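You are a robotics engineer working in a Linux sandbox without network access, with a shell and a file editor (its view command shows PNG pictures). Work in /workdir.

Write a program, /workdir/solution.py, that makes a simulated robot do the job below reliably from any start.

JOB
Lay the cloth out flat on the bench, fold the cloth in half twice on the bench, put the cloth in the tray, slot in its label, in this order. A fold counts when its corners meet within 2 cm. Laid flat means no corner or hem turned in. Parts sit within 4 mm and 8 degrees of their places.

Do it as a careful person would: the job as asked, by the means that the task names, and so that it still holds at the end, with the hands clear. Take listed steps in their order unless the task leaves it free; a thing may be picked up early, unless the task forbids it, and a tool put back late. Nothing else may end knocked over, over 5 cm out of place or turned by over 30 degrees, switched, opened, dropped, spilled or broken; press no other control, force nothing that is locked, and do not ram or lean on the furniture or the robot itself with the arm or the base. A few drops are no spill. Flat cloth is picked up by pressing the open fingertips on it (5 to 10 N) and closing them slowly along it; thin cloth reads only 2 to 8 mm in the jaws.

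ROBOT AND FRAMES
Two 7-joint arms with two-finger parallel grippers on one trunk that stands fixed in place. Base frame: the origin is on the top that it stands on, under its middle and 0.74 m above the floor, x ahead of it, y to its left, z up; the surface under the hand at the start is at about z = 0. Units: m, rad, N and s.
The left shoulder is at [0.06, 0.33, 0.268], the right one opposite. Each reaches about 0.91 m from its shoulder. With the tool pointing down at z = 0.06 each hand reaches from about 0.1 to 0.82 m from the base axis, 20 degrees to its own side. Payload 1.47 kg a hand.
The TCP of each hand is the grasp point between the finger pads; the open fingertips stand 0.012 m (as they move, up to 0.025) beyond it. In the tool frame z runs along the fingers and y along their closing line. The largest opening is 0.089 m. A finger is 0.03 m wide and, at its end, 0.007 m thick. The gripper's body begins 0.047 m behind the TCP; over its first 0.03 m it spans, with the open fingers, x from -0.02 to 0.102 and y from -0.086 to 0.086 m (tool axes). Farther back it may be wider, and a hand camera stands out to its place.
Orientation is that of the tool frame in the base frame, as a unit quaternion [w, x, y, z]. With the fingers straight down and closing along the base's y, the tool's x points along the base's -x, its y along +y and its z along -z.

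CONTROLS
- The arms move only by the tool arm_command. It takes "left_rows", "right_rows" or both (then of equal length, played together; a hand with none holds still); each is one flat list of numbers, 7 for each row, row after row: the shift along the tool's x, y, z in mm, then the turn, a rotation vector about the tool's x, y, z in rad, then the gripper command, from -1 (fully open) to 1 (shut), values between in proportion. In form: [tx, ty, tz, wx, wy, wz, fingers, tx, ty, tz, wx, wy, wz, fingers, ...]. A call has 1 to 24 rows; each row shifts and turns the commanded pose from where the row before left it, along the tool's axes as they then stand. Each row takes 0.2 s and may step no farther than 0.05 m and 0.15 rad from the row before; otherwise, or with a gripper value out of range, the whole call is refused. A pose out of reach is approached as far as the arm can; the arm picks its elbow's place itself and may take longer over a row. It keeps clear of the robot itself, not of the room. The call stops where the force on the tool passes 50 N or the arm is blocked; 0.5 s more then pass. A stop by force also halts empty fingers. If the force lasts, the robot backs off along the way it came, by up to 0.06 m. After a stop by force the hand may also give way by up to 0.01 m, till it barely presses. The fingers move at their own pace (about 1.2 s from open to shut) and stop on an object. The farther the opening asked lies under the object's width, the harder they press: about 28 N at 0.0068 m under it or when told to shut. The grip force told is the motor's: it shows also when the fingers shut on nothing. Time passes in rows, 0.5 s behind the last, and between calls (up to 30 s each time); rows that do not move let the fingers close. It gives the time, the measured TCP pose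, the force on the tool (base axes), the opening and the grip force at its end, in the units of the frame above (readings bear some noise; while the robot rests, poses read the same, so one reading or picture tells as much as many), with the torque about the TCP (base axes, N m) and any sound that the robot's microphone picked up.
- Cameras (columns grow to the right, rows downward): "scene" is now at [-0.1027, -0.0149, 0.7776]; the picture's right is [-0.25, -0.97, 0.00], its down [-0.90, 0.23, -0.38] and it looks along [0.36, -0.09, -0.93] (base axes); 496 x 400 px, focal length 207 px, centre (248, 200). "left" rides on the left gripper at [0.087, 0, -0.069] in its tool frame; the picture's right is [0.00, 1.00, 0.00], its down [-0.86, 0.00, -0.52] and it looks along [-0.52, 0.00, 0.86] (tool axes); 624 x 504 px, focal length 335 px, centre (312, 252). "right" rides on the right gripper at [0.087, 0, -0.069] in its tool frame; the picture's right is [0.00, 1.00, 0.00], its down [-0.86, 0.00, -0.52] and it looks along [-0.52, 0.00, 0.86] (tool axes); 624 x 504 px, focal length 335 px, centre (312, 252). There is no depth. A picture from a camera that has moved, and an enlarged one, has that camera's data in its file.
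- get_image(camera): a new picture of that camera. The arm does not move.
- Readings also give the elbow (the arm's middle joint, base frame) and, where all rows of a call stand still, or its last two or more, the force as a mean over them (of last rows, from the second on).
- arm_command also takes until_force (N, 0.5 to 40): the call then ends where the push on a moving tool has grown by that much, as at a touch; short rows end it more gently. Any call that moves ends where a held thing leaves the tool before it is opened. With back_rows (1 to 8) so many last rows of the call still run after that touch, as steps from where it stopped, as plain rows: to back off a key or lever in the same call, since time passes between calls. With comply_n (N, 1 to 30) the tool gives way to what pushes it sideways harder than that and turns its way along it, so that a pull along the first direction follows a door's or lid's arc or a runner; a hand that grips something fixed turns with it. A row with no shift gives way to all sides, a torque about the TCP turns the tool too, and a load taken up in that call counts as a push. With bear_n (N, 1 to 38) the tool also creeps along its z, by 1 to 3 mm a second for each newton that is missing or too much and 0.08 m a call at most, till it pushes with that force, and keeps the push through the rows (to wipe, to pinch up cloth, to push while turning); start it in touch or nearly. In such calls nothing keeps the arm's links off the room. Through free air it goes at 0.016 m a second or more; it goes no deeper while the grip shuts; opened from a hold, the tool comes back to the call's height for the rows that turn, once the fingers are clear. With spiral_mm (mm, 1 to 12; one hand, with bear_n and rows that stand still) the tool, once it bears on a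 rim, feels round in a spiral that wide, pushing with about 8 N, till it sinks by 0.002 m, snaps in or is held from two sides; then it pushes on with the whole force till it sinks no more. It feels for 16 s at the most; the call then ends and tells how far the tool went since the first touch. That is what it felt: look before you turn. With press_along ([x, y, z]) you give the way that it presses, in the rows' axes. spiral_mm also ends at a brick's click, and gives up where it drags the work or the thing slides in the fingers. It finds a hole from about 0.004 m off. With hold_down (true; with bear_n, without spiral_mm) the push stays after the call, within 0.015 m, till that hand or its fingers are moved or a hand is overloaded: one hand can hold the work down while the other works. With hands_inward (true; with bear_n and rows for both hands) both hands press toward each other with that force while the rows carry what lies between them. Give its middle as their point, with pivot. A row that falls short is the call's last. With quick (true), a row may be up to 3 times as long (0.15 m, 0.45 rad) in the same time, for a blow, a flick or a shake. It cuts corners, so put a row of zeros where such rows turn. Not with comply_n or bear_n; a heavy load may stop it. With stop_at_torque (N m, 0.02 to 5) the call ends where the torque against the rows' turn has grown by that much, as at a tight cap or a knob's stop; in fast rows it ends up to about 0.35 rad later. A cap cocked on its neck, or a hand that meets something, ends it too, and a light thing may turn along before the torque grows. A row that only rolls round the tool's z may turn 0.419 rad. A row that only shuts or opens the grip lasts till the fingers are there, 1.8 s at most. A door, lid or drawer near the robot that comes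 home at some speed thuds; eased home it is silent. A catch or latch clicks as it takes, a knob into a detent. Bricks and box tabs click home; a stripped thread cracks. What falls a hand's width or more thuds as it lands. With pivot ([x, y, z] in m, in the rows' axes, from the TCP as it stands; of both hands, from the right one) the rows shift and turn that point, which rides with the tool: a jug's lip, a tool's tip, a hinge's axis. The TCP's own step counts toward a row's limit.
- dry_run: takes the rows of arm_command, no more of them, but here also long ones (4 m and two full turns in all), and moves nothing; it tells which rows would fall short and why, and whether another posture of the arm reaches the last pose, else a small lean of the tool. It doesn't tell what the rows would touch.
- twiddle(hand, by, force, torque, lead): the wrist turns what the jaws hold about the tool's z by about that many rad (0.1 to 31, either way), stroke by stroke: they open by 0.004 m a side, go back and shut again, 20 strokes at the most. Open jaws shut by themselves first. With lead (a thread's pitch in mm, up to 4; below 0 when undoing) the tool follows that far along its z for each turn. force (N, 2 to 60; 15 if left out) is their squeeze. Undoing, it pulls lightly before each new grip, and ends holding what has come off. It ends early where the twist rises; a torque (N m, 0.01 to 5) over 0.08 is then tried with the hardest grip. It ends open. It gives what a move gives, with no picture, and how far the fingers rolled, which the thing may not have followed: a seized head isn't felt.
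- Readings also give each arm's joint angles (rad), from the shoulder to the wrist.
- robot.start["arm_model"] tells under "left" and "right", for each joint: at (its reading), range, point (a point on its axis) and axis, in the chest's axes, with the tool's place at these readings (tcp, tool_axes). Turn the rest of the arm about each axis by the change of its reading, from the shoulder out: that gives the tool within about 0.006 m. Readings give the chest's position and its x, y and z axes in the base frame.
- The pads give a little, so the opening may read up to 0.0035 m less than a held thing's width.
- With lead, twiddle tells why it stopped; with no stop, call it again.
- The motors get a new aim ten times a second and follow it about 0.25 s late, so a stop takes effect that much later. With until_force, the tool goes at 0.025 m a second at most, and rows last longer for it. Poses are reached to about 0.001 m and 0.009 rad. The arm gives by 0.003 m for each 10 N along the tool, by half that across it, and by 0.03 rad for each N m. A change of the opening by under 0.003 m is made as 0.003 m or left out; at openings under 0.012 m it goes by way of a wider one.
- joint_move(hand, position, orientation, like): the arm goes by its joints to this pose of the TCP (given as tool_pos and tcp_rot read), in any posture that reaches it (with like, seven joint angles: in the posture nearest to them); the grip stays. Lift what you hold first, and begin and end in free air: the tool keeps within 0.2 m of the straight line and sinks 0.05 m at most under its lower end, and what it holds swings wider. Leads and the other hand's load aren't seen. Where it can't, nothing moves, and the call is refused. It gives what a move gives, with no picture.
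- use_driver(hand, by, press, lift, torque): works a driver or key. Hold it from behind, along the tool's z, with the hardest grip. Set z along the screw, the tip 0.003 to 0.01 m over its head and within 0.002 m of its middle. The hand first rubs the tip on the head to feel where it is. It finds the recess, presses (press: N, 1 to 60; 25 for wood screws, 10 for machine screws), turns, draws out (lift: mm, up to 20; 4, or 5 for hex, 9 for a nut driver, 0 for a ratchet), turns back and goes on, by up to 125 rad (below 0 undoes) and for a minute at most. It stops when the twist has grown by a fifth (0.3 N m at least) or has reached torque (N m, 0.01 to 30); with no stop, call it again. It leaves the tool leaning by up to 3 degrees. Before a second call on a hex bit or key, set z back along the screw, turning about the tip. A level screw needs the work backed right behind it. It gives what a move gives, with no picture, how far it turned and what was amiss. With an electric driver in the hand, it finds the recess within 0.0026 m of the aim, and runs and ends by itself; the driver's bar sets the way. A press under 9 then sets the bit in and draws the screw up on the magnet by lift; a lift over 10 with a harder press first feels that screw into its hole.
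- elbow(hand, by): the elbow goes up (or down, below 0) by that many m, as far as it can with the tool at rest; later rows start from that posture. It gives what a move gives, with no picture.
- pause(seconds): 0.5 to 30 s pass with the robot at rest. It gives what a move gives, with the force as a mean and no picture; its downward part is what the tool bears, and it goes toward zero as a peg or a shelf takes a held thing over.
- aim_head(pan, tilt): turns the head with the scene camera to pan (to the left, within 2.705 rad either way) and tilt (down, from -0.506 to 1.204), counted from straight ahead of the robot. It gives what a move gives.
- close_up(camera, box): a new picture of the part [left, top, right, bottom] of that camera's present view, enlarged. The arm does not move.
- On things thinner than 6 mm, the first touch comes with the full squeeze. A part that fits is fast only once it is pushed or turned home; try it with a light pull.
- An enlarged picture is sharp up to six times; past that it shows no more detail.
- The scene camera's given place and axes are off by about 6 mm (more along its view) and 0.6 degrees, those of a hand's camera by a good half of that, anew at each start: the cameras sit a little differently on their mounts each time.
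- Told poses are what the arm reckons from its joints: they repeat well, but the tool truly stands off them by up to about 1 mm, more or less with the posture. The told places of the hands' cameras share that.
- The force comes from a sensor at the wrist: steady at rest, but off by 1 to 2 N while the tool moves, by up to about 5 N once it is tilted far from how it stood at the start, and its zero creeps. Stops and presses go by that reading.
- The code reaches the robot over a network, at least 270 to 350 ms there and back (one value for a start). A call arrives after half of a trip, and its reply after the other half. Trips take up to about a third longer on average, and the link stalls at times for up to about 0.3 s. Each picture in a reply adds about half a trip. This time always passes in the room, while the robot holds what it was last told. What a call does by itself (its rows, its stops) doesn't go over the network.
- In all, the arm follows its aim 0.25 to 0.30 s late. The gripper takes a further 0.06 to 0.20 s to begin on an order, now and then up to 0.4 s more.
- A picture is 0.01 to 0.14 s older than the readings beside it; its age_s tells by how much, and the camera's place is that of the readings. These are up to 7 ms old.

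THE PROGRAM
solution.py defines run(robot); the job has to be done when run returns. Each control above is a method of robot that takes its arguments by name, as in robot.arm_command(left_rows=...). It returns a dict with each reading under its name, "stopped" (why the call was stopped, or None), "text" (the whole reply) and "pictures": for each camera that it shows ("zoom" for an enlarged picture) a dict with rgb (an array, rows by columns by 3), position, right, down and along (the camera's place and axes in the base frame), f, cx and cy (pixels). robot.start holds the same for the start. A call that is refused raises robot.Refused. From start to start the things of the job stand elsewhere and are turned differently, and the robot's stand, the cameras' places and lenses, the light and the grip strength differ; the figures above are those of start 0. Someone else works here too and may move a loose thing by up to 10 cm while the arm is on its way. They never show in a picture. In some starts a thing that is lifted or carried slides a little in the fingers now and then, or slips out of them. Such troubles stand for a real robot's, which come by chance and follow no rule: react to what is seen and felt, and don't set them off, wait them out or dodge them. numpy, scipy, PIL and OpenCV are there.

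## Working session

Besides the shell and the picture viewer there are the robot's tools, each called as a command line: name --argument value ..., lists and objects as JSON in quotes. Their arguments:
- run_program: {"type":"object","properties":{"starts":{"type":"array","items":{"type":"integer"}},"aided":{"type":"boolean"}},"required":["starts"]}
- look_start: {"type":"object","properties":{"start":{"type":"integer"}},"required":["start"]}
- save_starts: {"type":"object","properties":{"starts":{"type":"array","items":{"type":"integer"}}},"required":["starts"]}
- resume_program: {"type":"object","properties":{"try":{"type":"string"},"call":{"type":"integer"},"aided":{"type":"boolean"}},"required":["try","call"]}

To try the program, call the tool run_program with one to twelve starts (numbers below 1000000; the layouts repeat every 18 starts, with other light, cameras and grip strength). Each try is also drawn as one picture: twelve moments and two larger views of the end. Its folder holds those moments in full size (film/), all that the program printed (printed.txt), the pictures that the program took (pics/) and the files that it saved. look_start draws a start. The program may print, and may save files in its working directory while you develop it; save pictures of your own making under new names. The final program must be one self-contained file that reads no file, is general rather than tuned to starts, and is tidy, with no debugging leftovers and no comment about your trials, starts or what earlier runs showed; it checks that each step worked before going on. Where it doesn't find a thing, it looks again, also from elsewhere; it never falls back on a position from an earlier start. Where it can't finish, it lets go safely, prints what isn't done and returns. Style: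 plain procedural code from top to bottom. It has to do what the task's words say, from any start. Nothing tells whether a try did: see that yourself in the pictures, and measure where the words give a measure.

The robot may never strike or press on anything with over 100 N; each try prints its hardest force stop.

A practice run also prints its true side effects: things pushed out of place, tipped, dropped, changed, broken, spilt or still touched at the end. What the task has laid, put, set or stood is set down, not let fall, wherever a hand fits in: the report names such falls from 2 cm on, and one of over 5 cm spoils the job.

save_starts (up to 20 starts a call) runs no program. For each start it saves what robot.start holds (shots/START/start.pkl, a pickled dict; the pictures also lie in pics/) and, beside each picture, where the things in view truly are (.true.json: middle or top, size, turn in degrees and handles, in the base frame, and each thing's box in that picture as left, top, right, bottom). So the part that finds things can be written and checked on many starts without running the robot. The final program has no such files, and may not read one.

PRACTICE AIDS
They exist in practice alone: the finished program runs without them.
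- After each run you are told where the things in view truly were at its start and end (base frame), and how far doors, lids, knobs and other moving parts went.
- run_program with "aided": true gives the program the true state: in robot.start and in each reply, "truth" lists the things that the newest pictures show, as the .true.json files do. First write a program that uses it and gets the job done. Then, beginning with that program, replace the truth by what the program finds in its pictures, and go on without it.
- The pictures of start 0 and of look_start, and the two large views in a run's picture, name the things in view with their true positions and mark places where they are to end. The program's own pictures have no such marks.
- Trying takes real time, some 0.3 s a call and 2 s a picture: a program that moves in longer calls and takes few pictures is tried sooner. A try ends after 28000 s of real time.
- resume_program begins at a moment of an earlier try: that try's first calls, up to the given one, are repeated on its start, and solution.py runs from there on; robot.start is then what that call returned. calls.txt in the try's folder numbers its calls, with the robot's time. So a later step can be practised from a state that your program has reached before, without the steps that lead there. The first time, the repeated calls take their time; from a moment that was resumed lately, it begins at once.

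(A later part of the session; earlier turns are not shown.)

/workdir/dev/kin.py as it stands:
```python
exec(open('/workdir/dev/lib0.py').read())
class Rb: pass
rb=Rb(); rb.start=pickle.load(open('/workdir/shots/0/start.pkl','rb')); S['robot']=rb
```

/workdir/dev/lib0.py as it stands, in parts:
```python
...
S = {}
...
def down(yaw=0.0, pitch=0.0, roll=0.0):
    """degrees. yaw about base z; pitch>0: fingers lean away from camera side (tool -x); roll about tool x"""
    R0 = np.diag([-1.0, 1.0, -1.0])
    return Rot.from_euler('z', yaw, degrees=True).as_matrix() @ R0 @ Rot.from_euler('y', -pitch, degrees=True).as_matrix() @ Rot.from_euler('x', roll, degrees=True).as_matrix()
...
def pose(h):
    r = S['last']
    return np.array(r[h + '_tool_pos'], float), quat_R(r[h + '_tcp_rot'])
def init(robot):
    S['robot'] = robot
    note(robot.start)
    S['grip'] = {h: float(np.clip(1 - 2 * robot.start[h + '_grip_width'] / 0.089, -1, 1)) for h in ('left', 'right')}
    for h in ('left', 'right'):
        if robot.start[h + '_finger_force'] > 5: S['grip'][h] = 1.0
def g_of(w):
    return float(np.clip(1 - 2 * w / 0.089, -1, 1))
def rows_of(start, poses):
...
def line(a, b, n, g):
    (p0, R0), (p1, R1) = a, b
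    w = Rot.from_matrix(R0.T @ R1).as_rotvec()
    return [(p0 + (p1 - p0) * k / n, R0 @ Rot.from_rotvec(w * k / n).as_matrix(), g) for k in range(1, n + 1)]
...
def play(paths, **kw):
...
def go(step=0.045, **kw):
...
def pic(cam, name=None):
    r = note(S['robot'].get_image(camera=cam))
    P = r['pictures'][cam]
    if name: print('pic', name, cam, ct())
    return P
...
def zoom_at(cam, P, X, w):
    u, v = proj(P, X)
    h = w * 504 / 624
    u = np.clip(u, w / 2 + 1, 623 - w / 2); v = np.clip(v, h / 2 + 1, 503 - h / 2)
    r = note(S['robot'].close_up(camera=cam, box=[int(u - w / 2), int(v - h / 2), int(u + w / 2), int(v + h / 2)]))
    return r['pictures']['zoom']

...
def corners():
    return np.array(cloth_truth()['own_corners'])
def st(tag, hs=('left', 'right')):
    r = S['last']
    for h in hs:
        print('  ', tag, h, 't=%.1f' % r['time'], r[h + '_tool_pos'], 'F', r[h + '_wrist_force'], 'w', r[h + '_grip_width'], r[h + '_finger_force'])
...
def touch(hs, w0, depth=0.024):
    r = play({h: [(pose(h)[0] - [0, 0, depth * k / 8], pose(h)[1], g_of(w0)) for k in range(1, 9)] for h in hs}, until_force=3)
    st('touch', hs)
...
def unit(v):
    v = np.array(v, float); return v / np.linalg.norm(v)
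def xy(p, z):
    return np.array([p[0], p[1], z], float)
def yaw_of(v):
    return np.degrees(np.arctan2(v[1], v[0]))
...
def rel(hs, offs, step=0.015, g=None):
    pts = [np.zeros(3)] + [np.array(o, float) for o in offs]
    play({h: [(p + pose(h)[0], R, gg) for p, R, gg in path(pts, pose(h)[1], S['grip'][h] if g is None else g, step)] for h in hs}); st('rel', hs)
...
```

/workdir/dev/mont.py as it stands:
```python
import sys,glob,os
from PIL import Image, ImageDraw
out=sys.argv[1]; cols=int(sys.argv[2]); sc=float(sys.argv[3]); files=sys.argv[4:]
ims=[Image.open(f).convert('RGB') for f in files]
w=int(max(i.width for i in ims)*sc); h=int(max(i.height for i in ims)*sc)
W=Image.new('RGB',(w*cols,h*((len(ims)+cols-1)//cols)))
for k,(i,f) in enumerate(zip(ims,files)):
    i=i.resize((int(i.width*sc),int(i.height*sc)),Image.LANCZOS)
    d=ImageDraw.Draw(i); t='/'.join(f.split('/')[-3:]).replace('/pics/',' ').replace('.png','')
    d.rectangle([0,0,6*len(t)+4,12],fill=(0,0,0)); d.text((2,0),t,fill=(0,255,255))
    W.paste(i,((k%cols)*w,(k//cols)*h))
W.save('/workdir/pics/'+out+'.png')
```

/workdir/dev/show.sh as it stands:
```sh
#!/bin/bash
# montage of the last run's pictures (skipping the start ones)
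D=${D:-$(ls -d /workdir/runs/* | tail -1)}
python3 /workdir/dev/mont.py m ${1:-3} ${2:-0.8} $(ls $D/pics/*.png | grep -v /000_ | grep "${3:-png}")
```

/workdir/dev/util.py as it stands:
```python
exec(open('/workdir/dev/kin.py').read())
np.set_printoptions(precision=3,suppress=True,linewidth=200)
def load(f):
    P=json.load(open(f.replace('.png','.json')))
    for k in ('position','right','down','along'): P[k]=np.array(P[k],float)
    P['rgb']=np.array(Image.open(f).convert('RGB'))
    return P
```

View /workdir/pics/m.png

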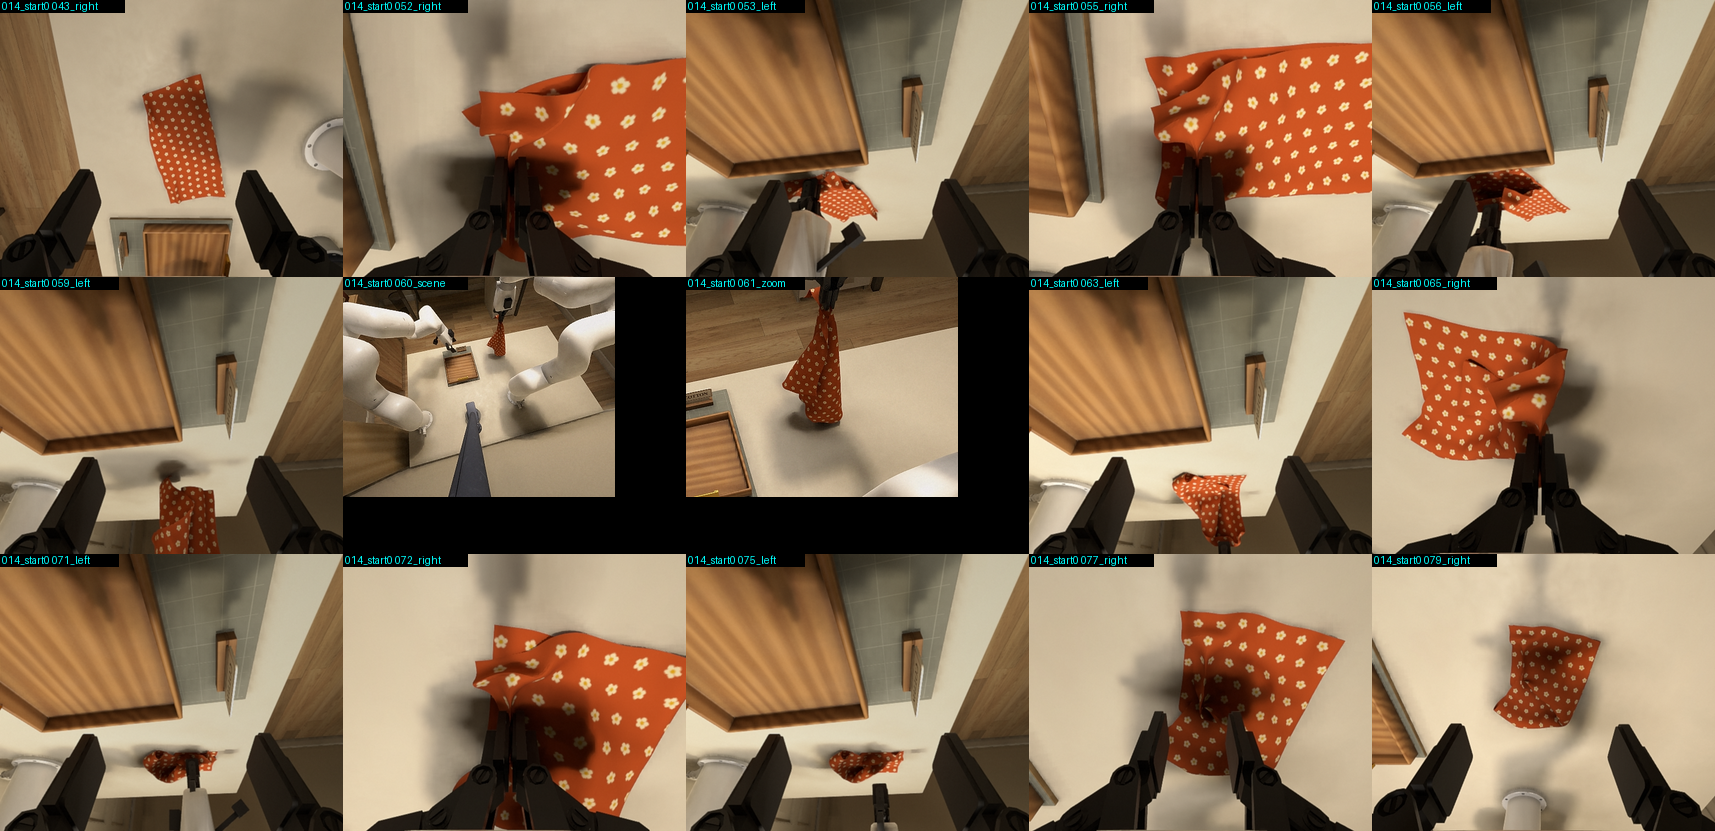

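```bash
cd /workdir/dev; cat >> lib0.py <<'EOF'
def shut2(W, force=7):
    play({h: [(*pose(h), g_of(w)) for w in W[h]] for h in W}, bear_n=force); st('shut', list(W))
EOF
cat > e12.py <<'EOF'
def run(robot):
    init(robot)
    t0=time.time()
    C=corners()[:,:2]
    L,Rr=(C[1]+C[2])/2,(C[0]+C[3])/2
    e=unit(L-Rr); u=np.array([e[1],-e[0]])
    W={'left':[.04,.04,.033,.026,.019,.013,0,0,0],'right':[.06,.06,.05,.04,.03,.02,0,0,0]}
    A={'left':L-u*0.065-e*0.03,'right':Rr-u*0.065+e*0.04}
    R=down(yaw_of(e)+90)
    hs=list(A)
    go(right=(xy(A['right'],0.10),R,g_of(W['right'][0])))
    go(left=(xy(A['left'],0.10),R,g_of(W['left'][0])))
    go(**{h:(xy(A[h],0.04),R) for h in hs})
    for h in hs: touch([h],W[h][0])
    shut2(W)
    pic('right','a'); pic('left')
    play({h:[(*pose(h),1)]*3 for h in hs}); st('wait')
    rel(hs,[[0,0,0.008]],step=0.004)
    rel(hs,[[0,0,0.06]])
    pic('right','a'); pic('left')
    print(time.time()-t0)
EOF
cat lib0.py e12.py > ../solution.py
```

```text
(no output)
```

resume_program --try "013_start0" --call 32 --aided true

```text
start 0: the program ran to its end; ended at 99 s after 13 calls; force stops 0; side effects: cover cotton is still touched; picture: runs/015_start0/film.png
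truly, at the start (base frame, m): cloth middle [0.198, -0.669, 0.006], its own corners [[0.308, -0.799, 0.003], [0.356, -0.597, 0.005], [0.068, -0.557, 0.001], [0.05, -0.694, 0.001]], 60% lying open; bench top [0.225, -0.22, 0.0], turned 90.0 degrees; tray top [0.38, 0.01, 0.014], turned 90.0 degrees; label card middle [0.55, -0.03, 0.035], turned 90.0 degrees; tray middle [0.38, 0.01, 0.037], turned 90.0 degrees; fabric project board middle [0.42, 0.01, 0.012], turned 90.0 degrees
truly, at the end (base frame, m): cloth middle [0.397, -0.345, 0.025], its own corners [[0.462, -0.441, 0.035], [0.436, -0.204, 0.002], [0.433, -0.2, 0.001], [0.467, -0.426, 0.042]], 38% lying open; bench top [0.225, -0.22, 0.0], turned 90.0 degrees; tray top [0.38, 0.01, 0.014], turned 90.0 degrees; label card middle [0.55, -0.03, 0.035], turned 90.0 degrees; tray middle [0.38, 0.01, 0.037], turned 90.0 degrees; fabric project board middle [0.42, 0.01, 0.012], turned 90.0 degrees
  go right t=74.5 [ 0.4053 -0.4133  0.1   ] err mm [-0.  -0.9 -0.2] rot 0.006 F [0.2, -0.3, 0.2] w 0.0597 0.1
  go left t=77.6 [ 0.3623 -0.2029  0.1   ] err mm [ 0.8  0.3 -0.7] rot 0.005 F [-0.2, -0.3, -0.4] w 0.0403 0.0
  go left t=78.9 [ 0.3623 -0.2029  0.04  ] err mm [-0.3 -0.7  0.5] rot 0.002 F [-0.4, -0.3, 0.9] w 0.0403 0.1
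  go right t=78.9 [ 0.4053 -0.4133  0.04  ] err mm [ 0.6 -0.3  1.1] rot 0.008 F [0.0, 0.1, 0.3] w 0.0597 0.1
stopped: stopped in row 7 (left hand): the force on the tool changed by as much
   touch left t=81.1 [0.3623, -0.2036, 0.0261] F [-0.4, -0.2, 1.1] w 0.0403 0.4
stopped: stopped in row 8 (right hand): the force on the tool changed by as muc
   touch right t=83.5 [0.4061, -0.414, 0.0229] F [0.2, -0.2, 1.4] w 0.0597 0.7
   shut left t=92.1 [0.3634, -0.2054, 0.0262] F [-0.9, 0.8, 7.1] w 0.0 22.4
   shut right t=92.1 [0.4067, -0.4146, 0.0263] F [-0.8, 0.1, 7.0] w 0.0026 5.3
pic a right open 0.42 top 0.034 C [[470, -448, 1], [425, -178, 2], [425, -176, 1], [475, -422, 4]] sides [274.0, 2.0, 251.0, 27.0] {}
   wait left t=94.6 [0.3634, -0.2055, 0.0262] F [-0.8, 0.6, 7.0] w 0.0 22.6
   wait right t=94.6 [0.4067, -0.4146, 0.0263] F [-0.8, 0.2, 7.0] w 0.0026 5.4
   rel left t=95.9 [0.3618, -0.204, 0.0286] F [-0.7, -0.1, -0.1] w 0.0 22.4
   rel right t=95.9 [0.4047, -0.4143, 0.0308] F [-0.2, 0.1, -0.2] w 0.0026 5.1
   rel left t=97.5 [0.3622, -0.204, 0.088] F [0.0, -0.3, -0.3] w 0.0 22.3
   rel right t=97.5 [0.4051, -0.4143, 0.0915] F [0.4, -0.1, 0.0] w 0.0026 5.2
pic a right open 0.38 top 0.090 C [[462, -442, 36], [436, -204, 2], [433, -200, 1], [467, -427, 43]] sides [242.0, 5.0, 233.0, 17.0] {}
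55.53715777397156
```

```bash
cd /workdir/dev; ./show.sh 5 0.55
```

```text
(no output)
```

View /workdir/pics/m.png

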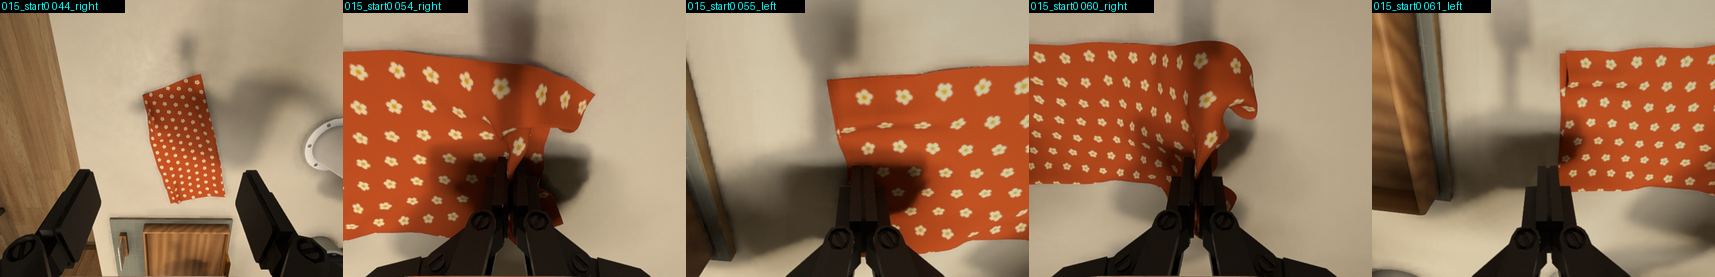

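```bash
cd /workdir/dev; cat > e13.py <<'EOF'
def run(robot):
    init(robot)
    t0=time.time()
    C=corners()[:,:2]
    L,Rr=(C[1]+C[2])/2,(C[0]+C[3])/2
    e=unit(L-Rr); u=np.array([e[1],-e[0]])
    W={'right':[.06,.06,.05,.04,.03,.02,0,0,0]}
    p=(L+Rr)/2-u*0.06
    R=down(yaw_of(e)+90)
    hs=['right']
    go(left=([0.5,-0.05,0.14],down(260,15),-1),right=(xy(p,0.10),R,g_of(W['right'][0])))
    go(right=(xy(p,0.04),R))
    for h in hs: touch([h],W[h][0])
    shut2(W)
    def z2():
        pic('right','a'); P=pic('left'); zoom_at('left',P,pose('right')[0]*[1,1,0.5],300)
    z2()
    rel(hs,[[0,0,0.008]],step=0.004)
    e3=xy(e,0); u3=xy(u,0); up=np.array([0,0,1.])
    rel(hs,[up*0.07+u3*0.02,up*0.16+u3*0.05+e3*0.05])
    z2()
    rel(hs,[-up*0.015-e3*0.01,-up*0.06-e3*0.08,-up*0.145-e3*0.19])
    z2()
    play({h:[(*pose(h),g_of(0.03))]*3 for h in hs})
    rel(hs,[[0,0,0.06]])
    z2()
    go(right=([0.52,-0.38,0.22],down(180),-1))
    pic('right','e')
    print(time.time()-t0)
EOF
cat lib0.py e13.py > ../solution.py
```

```text
(no output)
```

resume_program --try "013_start0" --call 32 --aided true

```text
start 0: the program ran to its end; ended at 110 s after 23 calls; force stops 0; side effects: none; picture: runs/016_start0/film.png
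truly, at the start (base frame, m): cloth middle [0.198, -0.669, 0.006], its own corners [[0.308, -0.799, 0.003], [0.356, -0.597, 0.005], [0.068, -0.557, 0.001], [0.05, -0.694, 0.001]], 60% lying open; bench top [0.225, -0.22, 0.0], turned 90.0 degrees; tray top [0.38, 0.01, 0.014], turned 90.0 degrees; label card middle [0.55, -0.03, 0.035], turned 90.0 degrees; tray middle [0.38, 0.01, 0.037], turned 90.0 degrees; fabric project board middle [0.42, 0.01, 0.012], turned 90.0 degrees
truly, at the end (base frame, m): cloth middle [0.461, -0.4, 0.004], its own corners [[0.55, -0.336, 0.002], [0.513, -0.318, 0.004], [0.499, -0.309, 0.002], [0.503, -0.32, 0.001]], 29% lying open; bench top [0.225, -0.22, 0.0], turned 90.0 degrees; tray top [0.38, 0.01, 0.014], turned 90.0 degrees; label card middle [0.55, -0.03, 0.035], turned 90.0 degrees; fabric project board middle [0.42, 0.01, 0.012], turned 90.0 degrees; tray middle [0.38, 0.01, 0.037], turned 90.0 degrees
  go left t=75.9 [ 0.5  -0.05  0.14] err mm [-0.5 -0.2 -0.8] rot 0.006 F [-0.2, -0.2, 0.1] w 0.0888 0.1
  go right t=75.9 [ 0.3897 -0.312   0.1   ] err mm [-1.   0.1 -0.1] rot 0.009 F [0.0, -0.2, 0.1] w 0.0597 0.0
  go right t=77.2 [ 0.3897 -0.312   0.04  ] err mm [ 0.8 -0.7  0.3] rot 0.003 F [0.1, 0.0, 0.0] w 0.0597 0.0
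stopped: stopped in row 8 (right hand): the force on the tool changed by as muc
   touch right t=79.6 [0.3908, -0.3129, 0.0226] F [0.2, 0.2, 0.9] w 0.0597 0.4
   shut right t=88.2 [0.3911, -0.3127, 0.0262] F [-0.5, -0.8, 7.2] w 0.0026 6.0
pic a right open 0.39 top 0.043 C [[468, -417, 3], [430, -189, 2], [429, -183, 2], [473, -415, 1]] sides [231.0, 6.0, 236.0, 6.0] {}
   rel right t=91.0 [0.3901, -0.3127, 0.0318] F [0.0, -0.1, -0.2] w 0.0026 5.6
   rel right t=94.5 [0.4288, -0.2529, 0.1917] F [0.0, -0.1, -0.3] w 0.0026 5.3
pic a right open 0.08 top 0.198 C [[497, -248, 55], [483, -213, 56], [478, -231, 39], [487, -242, 48]] sides [38.0, 25.0, 17.0, 14.0] {}
   rel right t=100.6 [0.4681, -0.4396, 0.0463] F [-0.1, 0.1, 0.1] w 0.0026 5.7
pic a right open 0.24 top 0.062 C [[550, -336, 2], [513, -318, 4], [499, -309, 2], [503, -320, 1]] sides [41.0, 17.0, 12.0, 50.0] {}
   rel right t=105.9 [0.4685, -0.4392, 0.1064] F [0.0, -0.2, 0.0] w 0.03 0.1
pic a right open 0.29 top 0.019 C [[550, -336, 2], [513, -318, 4], [499, -309, 2], [503, -320, 1]] sides [41.0, 17.0, 12.0, 50.0] {}
  go right t=109.3 [ 0.52 -0.38  0.22] err mm [ 0.1  0.1 -0.2] rot 0.009 F [0.2, -0.4, 0.1] w 0.0884 0.0
pic e right open 0.29 top 0.019 C [[550, -336, 2], [513, -318, 4], [499, -309, 2], [503, -320, 1]] sides [41.0, 17.0, 12.0, 50.0] {}
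74.95540809631348
```

```bash
cd /workdir/dev; ./show.sh 5 0.55 'right\|zoom'
```

```text
(no output)
```

View /workdir/pics/m.png

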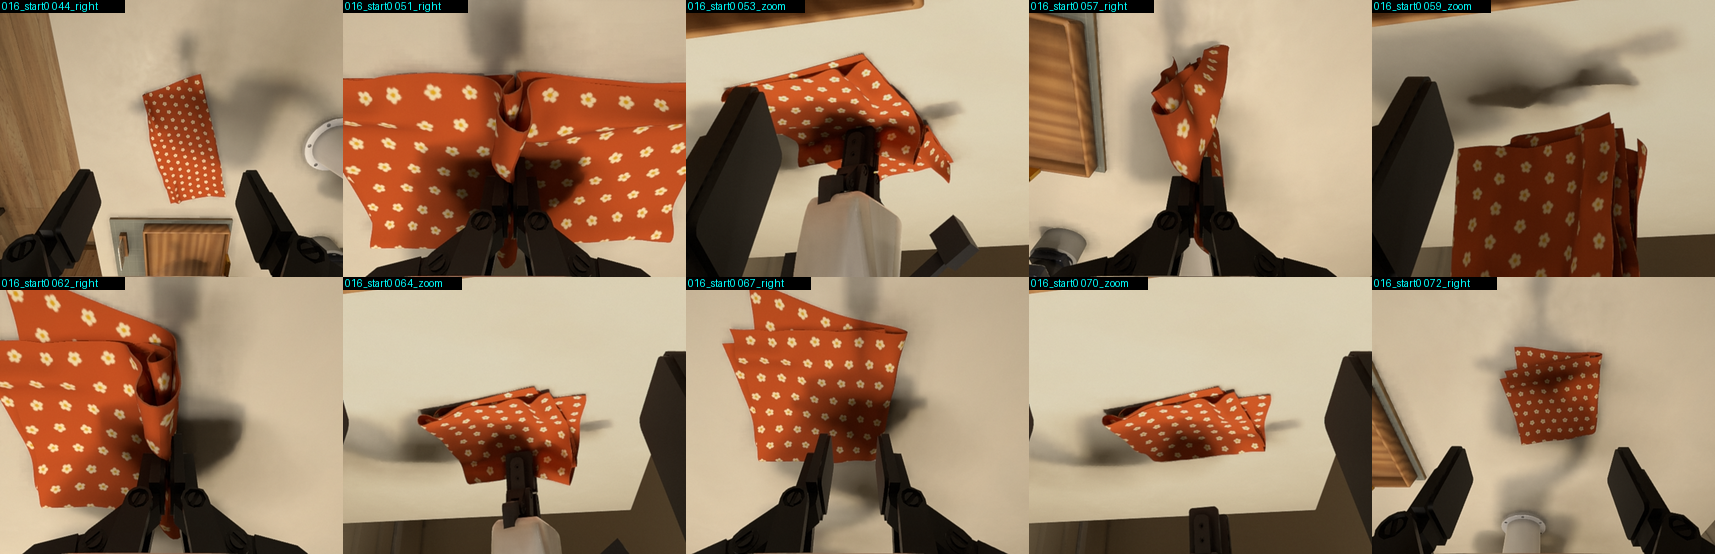

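```bash
cd /workdir/dev; cat > e14.py <<'EOF'
def run(robot):
    init(robot)
    go(left=([0.48,-0.1,0.15],down(200),g_of(0.05)),right=([0.48,-0.42,0.15],down(90),g_of(0.05)))
    go(left=([0.48,-0.15,0.12],down(270,-20)))
    for tl,tr in ((20,20),(15,15),(10,10),(20,0),(10,0),(0,0)):
        go(left=([0.48,-0.19,0.12],down(270,-tl*-1)),right=([0.48,-0.41,0.12],down(90,tr)))
        for c,txt in (((0.48,-0.29),'a'),):
            P={'left':line(pose('left'),(np.array([c[0],c[1]+0.04,0.12]),pose('left')[1]),12,S['grip']['left']),'right':line(pose('right'),(np.array([c[0],c[1]-0.04,0.12]),pose('right')[1]),12,S['grip']['right'])}
            r=robot.dry_run(**{h+'_rows':[v for x in rows_of(pose(h),P[h]) for v in x] for h in P})
            print(tl,tr,r['text'][:600])
            r=play(P)
            print('   sep',np.linalg.norm(pose('left')[0]-pose('right')[0]).round(4), r['left_joint angles'], r['right_joint angles'], pose('left')[1][:,2].round(2), r['text'][:200] if not r['text'].startswith('time') else '')
        if tl==20 and tr==20: pic('scene')
EOF
sed -i 's/down(270,-20)/down(270,20)/' e14.py
cat lib0.py e14.py > ../solution.py; python3 - <<'EOF'
exec(open('/workdir/dev/util.py').read())
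print(down(270,20)[:,2],down(270,20)[:,0],down(90,20)[:,2])
EOF
```

```text
[-0.    -0.342 -0.94 ] [ 0.     0.94  -0.342] [ 0.     0.342 -0.94 ]
```

run_program --starts '[0]'

```text
start 0: the program ran to its end; ended at 22 s after 21 calls; force stops 0; side effects: none; picture: runs/017_start0/film.png
truly, at the start (base frame, m): cloth middle [0.198, -0.669, 0.006], its own corners [[0.308, -0.799, 0.003], [0.356, -0.597, 0.005], [0.068, -0.557, 0.001], [0.05, -0.694, 0.001]], 60% lying open; bench top [0.225, -0.22, 0.0], turned 90.0 degrees; tray top [0.38, 0.01, 0.014], turned 90.0 degrees; label card middle [0.55, -0.03, 0.035], turned 90.0 degrees; tray middle [0.38, 0.01, 0.037], turned 90.0 degrees; fabric project board middle [0.42, 0.01, 0.012], turned 90.0 degrees
truly, at the end (base frame, m): cloth middle [0.198, -0.669, 0.006], its own corners [[0.308, -0.799, 0.003], [0.356, -0.597, 0.005], [0.068, -0.557, 0.001], [0.05, -0.694, 0.001]], 60% lying open; bench top [0.225, -0.22, 0.0], turned 90.0 degrees; tray top [0.38, 0.01, 0.014], turned 90.0 degrees; label card middle [0.55, -0.03, 0.035], turned 90.0 degrees; fabric project board middle [0.42, 0.01, 0.012], turned 90.0 degrees; tray middle [0.38, 0.01, 0.037], turned 90.0 degrees
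, 4, 5, 6, 7, 8, 9, 10, 11, 12 (row 1: joint 7 at its end (1 is at the shoulder); short by 0.01 m and 0.0 rad; another posture of the arm reaches the last pose)
   sep 0.2818 [0.007, 1.506, 1.986, 1.504, -1.536, 1.929, -3.056] [-0.838, -0.187, 0.6, 2.351, 0.251, 0.963, 1.653] [ 0.01 -0.06 -1.  ] 
  go left t=12.7 [ 0.48 -0.19  0.12] err mm [-34.7  69.8  87. ] rot 0.170 F [-0.6, 0.1, 0.2] w 0.0502 0.0
  go right t=12.7 [ 0.48 -0.41  0.12] err mm [-15.2   8.5  44.9] rot 0.357 F [0.1, 0.1, 0.0] w 0.0502 0.0
10 10 left hand would fall short: row 1, 2, 3, 4, 5, 6, 7, 8, 9, 10, 11, 12 (row 1: joint 7 at its end (1 is at the shoulder); short by 0.009 m and 0.0 rad; another posture of the arm reaches the last pose)
   sep 0.2771 [0.031, 1.541, 2.016, 1.492, -1.58, 1.957, -3.06] [-0.824, -0.126, 0.599, 2.356, 0.244, 0.909, 1.546] [ 0.01 -0.06 -1.  ] 
  go left t=15.3 [ 0.48 -0.19  0.12] err mm [-34.4  66.4  83.9] rot 0.314 F [-0.2, 0.1, 0.2] w 0.0502 0.1
  go right t=15.3 [ 0.48 -0.41  0.12] err mm [-9.2 10.1 27. ] rot 0.247 F [-0.1, 0.1, 0.2] w 0.0502 0.0
20 0 left hand would fall short: row 1, 2, 3, 4, 5, 6, 7, 8, 9, 10, 11, 12 (row 1: joint 7 at its end (1 is at the shoulder); short by 0.008 m and 0.0 rad; another posture of the arm reaches the last pose)
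   sep 0.2745 [0.031, 1.522, 1.984, 1.48, -1.562, 1.927, -3.063] [-0.812, -0.073, 0.618, 2.363, 0.159, 0.85, 1.506] [ 0.01 -0.06 -1.  ] 
  go left t=17.8 [ 0.48 -0.19  0.12] err mm [-33.7  62.   80. ] rot 0.170 F [-0.1, -0.1, -0.2] w 0.0502 0.0
  go right t=17.8 [ 0.48 -0.41  0.12] err mm [-5.9 10.5 16.2] rot 0.170 F [-0.2, 0.2, 0.1] w 0.0502 0.0
10 0 left hand would fall short: row 1, 3, 4, 6, 7, 8, 9, 11, 12 (row 1: joint 7 at its end (1 is at the shoulder); short by 0.01 m and 0.0 rad; another posture of the arm reaches the last pose)
   sep 0.2725 [0.035, 1.513, 1.965, 1.473, -1.553, 1.909, -3.065] [-0.805, -0.035, 0.627, 2.358, 0.105, 0.824, 1.482] [ 0.01 -0.06 -1.  ] 
  go left t=20.3 [ 0.48 -0.19  0.12] err mm [-31.5  59.4  76.2] rot 0.148 F [-0.5, 0.0, 0.2] w 0.0502 0.0
  go right t=20.3 [ 0.48 -0.41  0.12] err mm [-2.8 10.9 10.6] rot 0.110 F [-0.1, 0.0, 0.0] w 0.0502 0.0
0 0 left hand would fall short: row 2, 3, 5, 6, 7, 8, 9, 10, 11, 12 (row 2: joint 7 at its end (1 is at the shoulder); short by 0.013 m and 0.017 rad; another posture of the arm reaches the last pose)
   sep 0.2564 [0.042, 1.463, 1.888, 1.44, -1.506, 1.84, -3.061] [-0.789, -0.017, 0.639, 2.367, 0.063, 0.794, 1.48] [ 0.01 -0.06 -1.  ]
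```

```bash
cd /workdir/dev; cat $(ls -d ../runs/* | tail -1)/printed.txt | cut -c1-500
```

```text
  go left t=4.0 [ 0.48 -0.1   0.15] err mm [-46.6  14.1  97.5] rot 1.329 F [-0.5, 0.1, -0.1] w 0.0502 0.1
  go right t=4.0 [ 0.48 -0.42  0.15] err mm [-40.1   0.   88. ] rot 0.706 F [-0.1, 0.0, 0.3] w 0.0502 0.0
  go left t=5.9 [ 0.48 -0.15  0.12] err mm [-41.3  62.8 119.4] rot 0.347 F [0.0, 0.2, 0.0] w 0.0502 0.1
  go left t=7.0 [ 0.48 -0.19  0.12] err mm [-40.6  96.5 112.7] rot 0.325 F [-0.1, -0.2, 0.2] w 0.0502 0.1
  go right t=7.0 [ 0.48 -0.41  0.12] err mm [-33.3  -8.2  98.2] rot 0.658 F [-0.1, 0.1, 0.2] w 0.0502 0.1
20 20 left hand would fall short: row 2, 3, 4, 5, 6, 7, 8, 9, 10, 11, 12 (row 2: joint 7 at its end (1 is at the shoulder); short by 0.009 m and 0.017 rad; another posture of the arm reaches the last pose)
   sep 0.2928 [0.031, 1.532, 2.051, 1.492, -1.571, 2.012, -3.063] [-0.855, -0.251, 0.606, 2.335, 0.236, 1.028, 1.77] [ 0.01 -0.04 -1.  ] 
  go left t=10.2 [ 0.48 -0.19  0.12] err mm [-36.5  73.9  91.4] rot 0.234 F [-0.5, 0.0, -0.1] w 0.0502 0.1
  go right t=10.2 [ 0.48 -0.41  0.12] err mm [-22.4   5.4  65.7] rot 0.496 F [0.3, 0.1, -0.1] w 0.0502 0.0
15 15 left hand would fall short: row 1, 2, 3, 4, 5, 6, 7, 8, 9, 10, 11, 12 (row 1: joint 7 at its end (1 is at the shoulder); short by 0.01 m and 0.0 rad; another posture of the arm reaches the last pose)
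   sep 0.2818 [0.007, 1.506, 1.986, 1.504, -1.536, 1.929, -3.056] [-0.838, -0.187, 0.6, 2.351, 0.251, 0.963, 1.653] [ 0.01 -0.06 -1.  ] 
  go left t=12.7 [ 0.48 -0.19  0.12] err mm [-34.7  69.8  87. ] rot 0.170 F [-0.6, 0.1, 0.2] w 0.0502 0.0
  go right t=12.7 [ 0.48 -0.41  0.12] err mm [-15.2   8.5  44.9] rot 0.357 F [0.1, 0.1, 0.0] w 0.0502 0.0
10 10 left hand would fall short: row 1, 2, 3, 4, 5, 6, 7, 8, 9, 10, 11, 12 (row 1: joint 7 at its end (1 is at the shoulder); short by 0.009 m and 0.0 rad; another posture of the arm reaches the last pose)
   sep 0.2771 [0.031, 1.541, 2.016, 1.492, -1.58, 1.957, -3.06] [-0.824, -0.126, 0.599, 2.356, 0.244, 0.909, 1.546] [ 0.01 -0.06 -1.  ] 
  go left t=15.3 [ 0.48 -0.19  0.12] err mm [-34.4  66.4  83.9] rot 0.314 F [-0.2, 0.1, 0.2] w 0.0502 0.1
  go right t=15.3 [ 0.48 -0.41  0.12] err mm [-9.2 10.1 27. ] rot 0.247 F [-0.1, 0.1, 0.2] w 0.0502 0.0
20 0 left hand would fall short: row 1, 2, 3, 4, 5, 6, 7, 8, 9, 10, 11, 12 (row 1: joint 7 at its end (1 is at the shoulder); short by 0.008 m and 0.0 rad; another posture of the arm reaches the last pose)
   sep 0.2745 [0.031, 1.522, 1.984, 1.48, -1.562, 1.927, -3.063] [-0.812, -0.073, 0.618, 2.363, 0.159, 0.85, 1.506] [ 0.01 -0.06 -1.  ] 
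  go left t=17.8 [ 0.48 -0.19  0.12] err mm [-33.7  62.   80. ] rot 0.170 F [-0.1, -0.1, -0.2] w 0.0502 0.0
  go right t=17.8 [ 0.48 -0.41  0.12] err mm [-5.9 10.5 16.2] rot 0.170 F [-0.2, 0.2, 0.1] w 0.0502 0.0
10 0 left hand would fall short: row 1, 3, 4, 6, 7, 8, 9, 11, 12 (row 1: joint 7 at its end (1 is at the shoulder); short by 0.01 m and 0.0 rad; another posture of the arm reaches the last pose)
   sep 0.2725 [0.035, 1.513, 1.965, 1.473, -1.553, 1.909, -3.065] [-0.805, -0.035, 0.627, 2.358, 0.105, 0.824, 1.482] [ 0.01 -0.06 -1.  ] 
  go left t=20.3 [ 0.48 -0.19  0.12] err mm [-31.5  59.4  76.2] rot 0.148 F [-0.5, 0.0, 0.2] w 0.0502 0.0
  go right t=20.3 [ 0.48 -0.41  0.12] err mm [-2.8 10.9 10.6] rot 0.110 F [-0.1, 0.0, 0.0] w 0.0502 0.0
0 0 left hand would fall short: row 2, 3, 5, 6, 7, 8, 9, 10, 11, 12 (row 2: joint 7 at its end (1 is at the shoulder); short by 0.013 m and 0.017 rad; another posture of the arm reaches the last pose)
   sep 0.2564 [0.042, 1.463, 1.888, 1.44, -1.506, 1.84, -3.061] [-0.789, -0.017, 0.639, 2.367, 0.063, 0.794, 1.48] [ 0.01 -0.06 -1.  ] 
```

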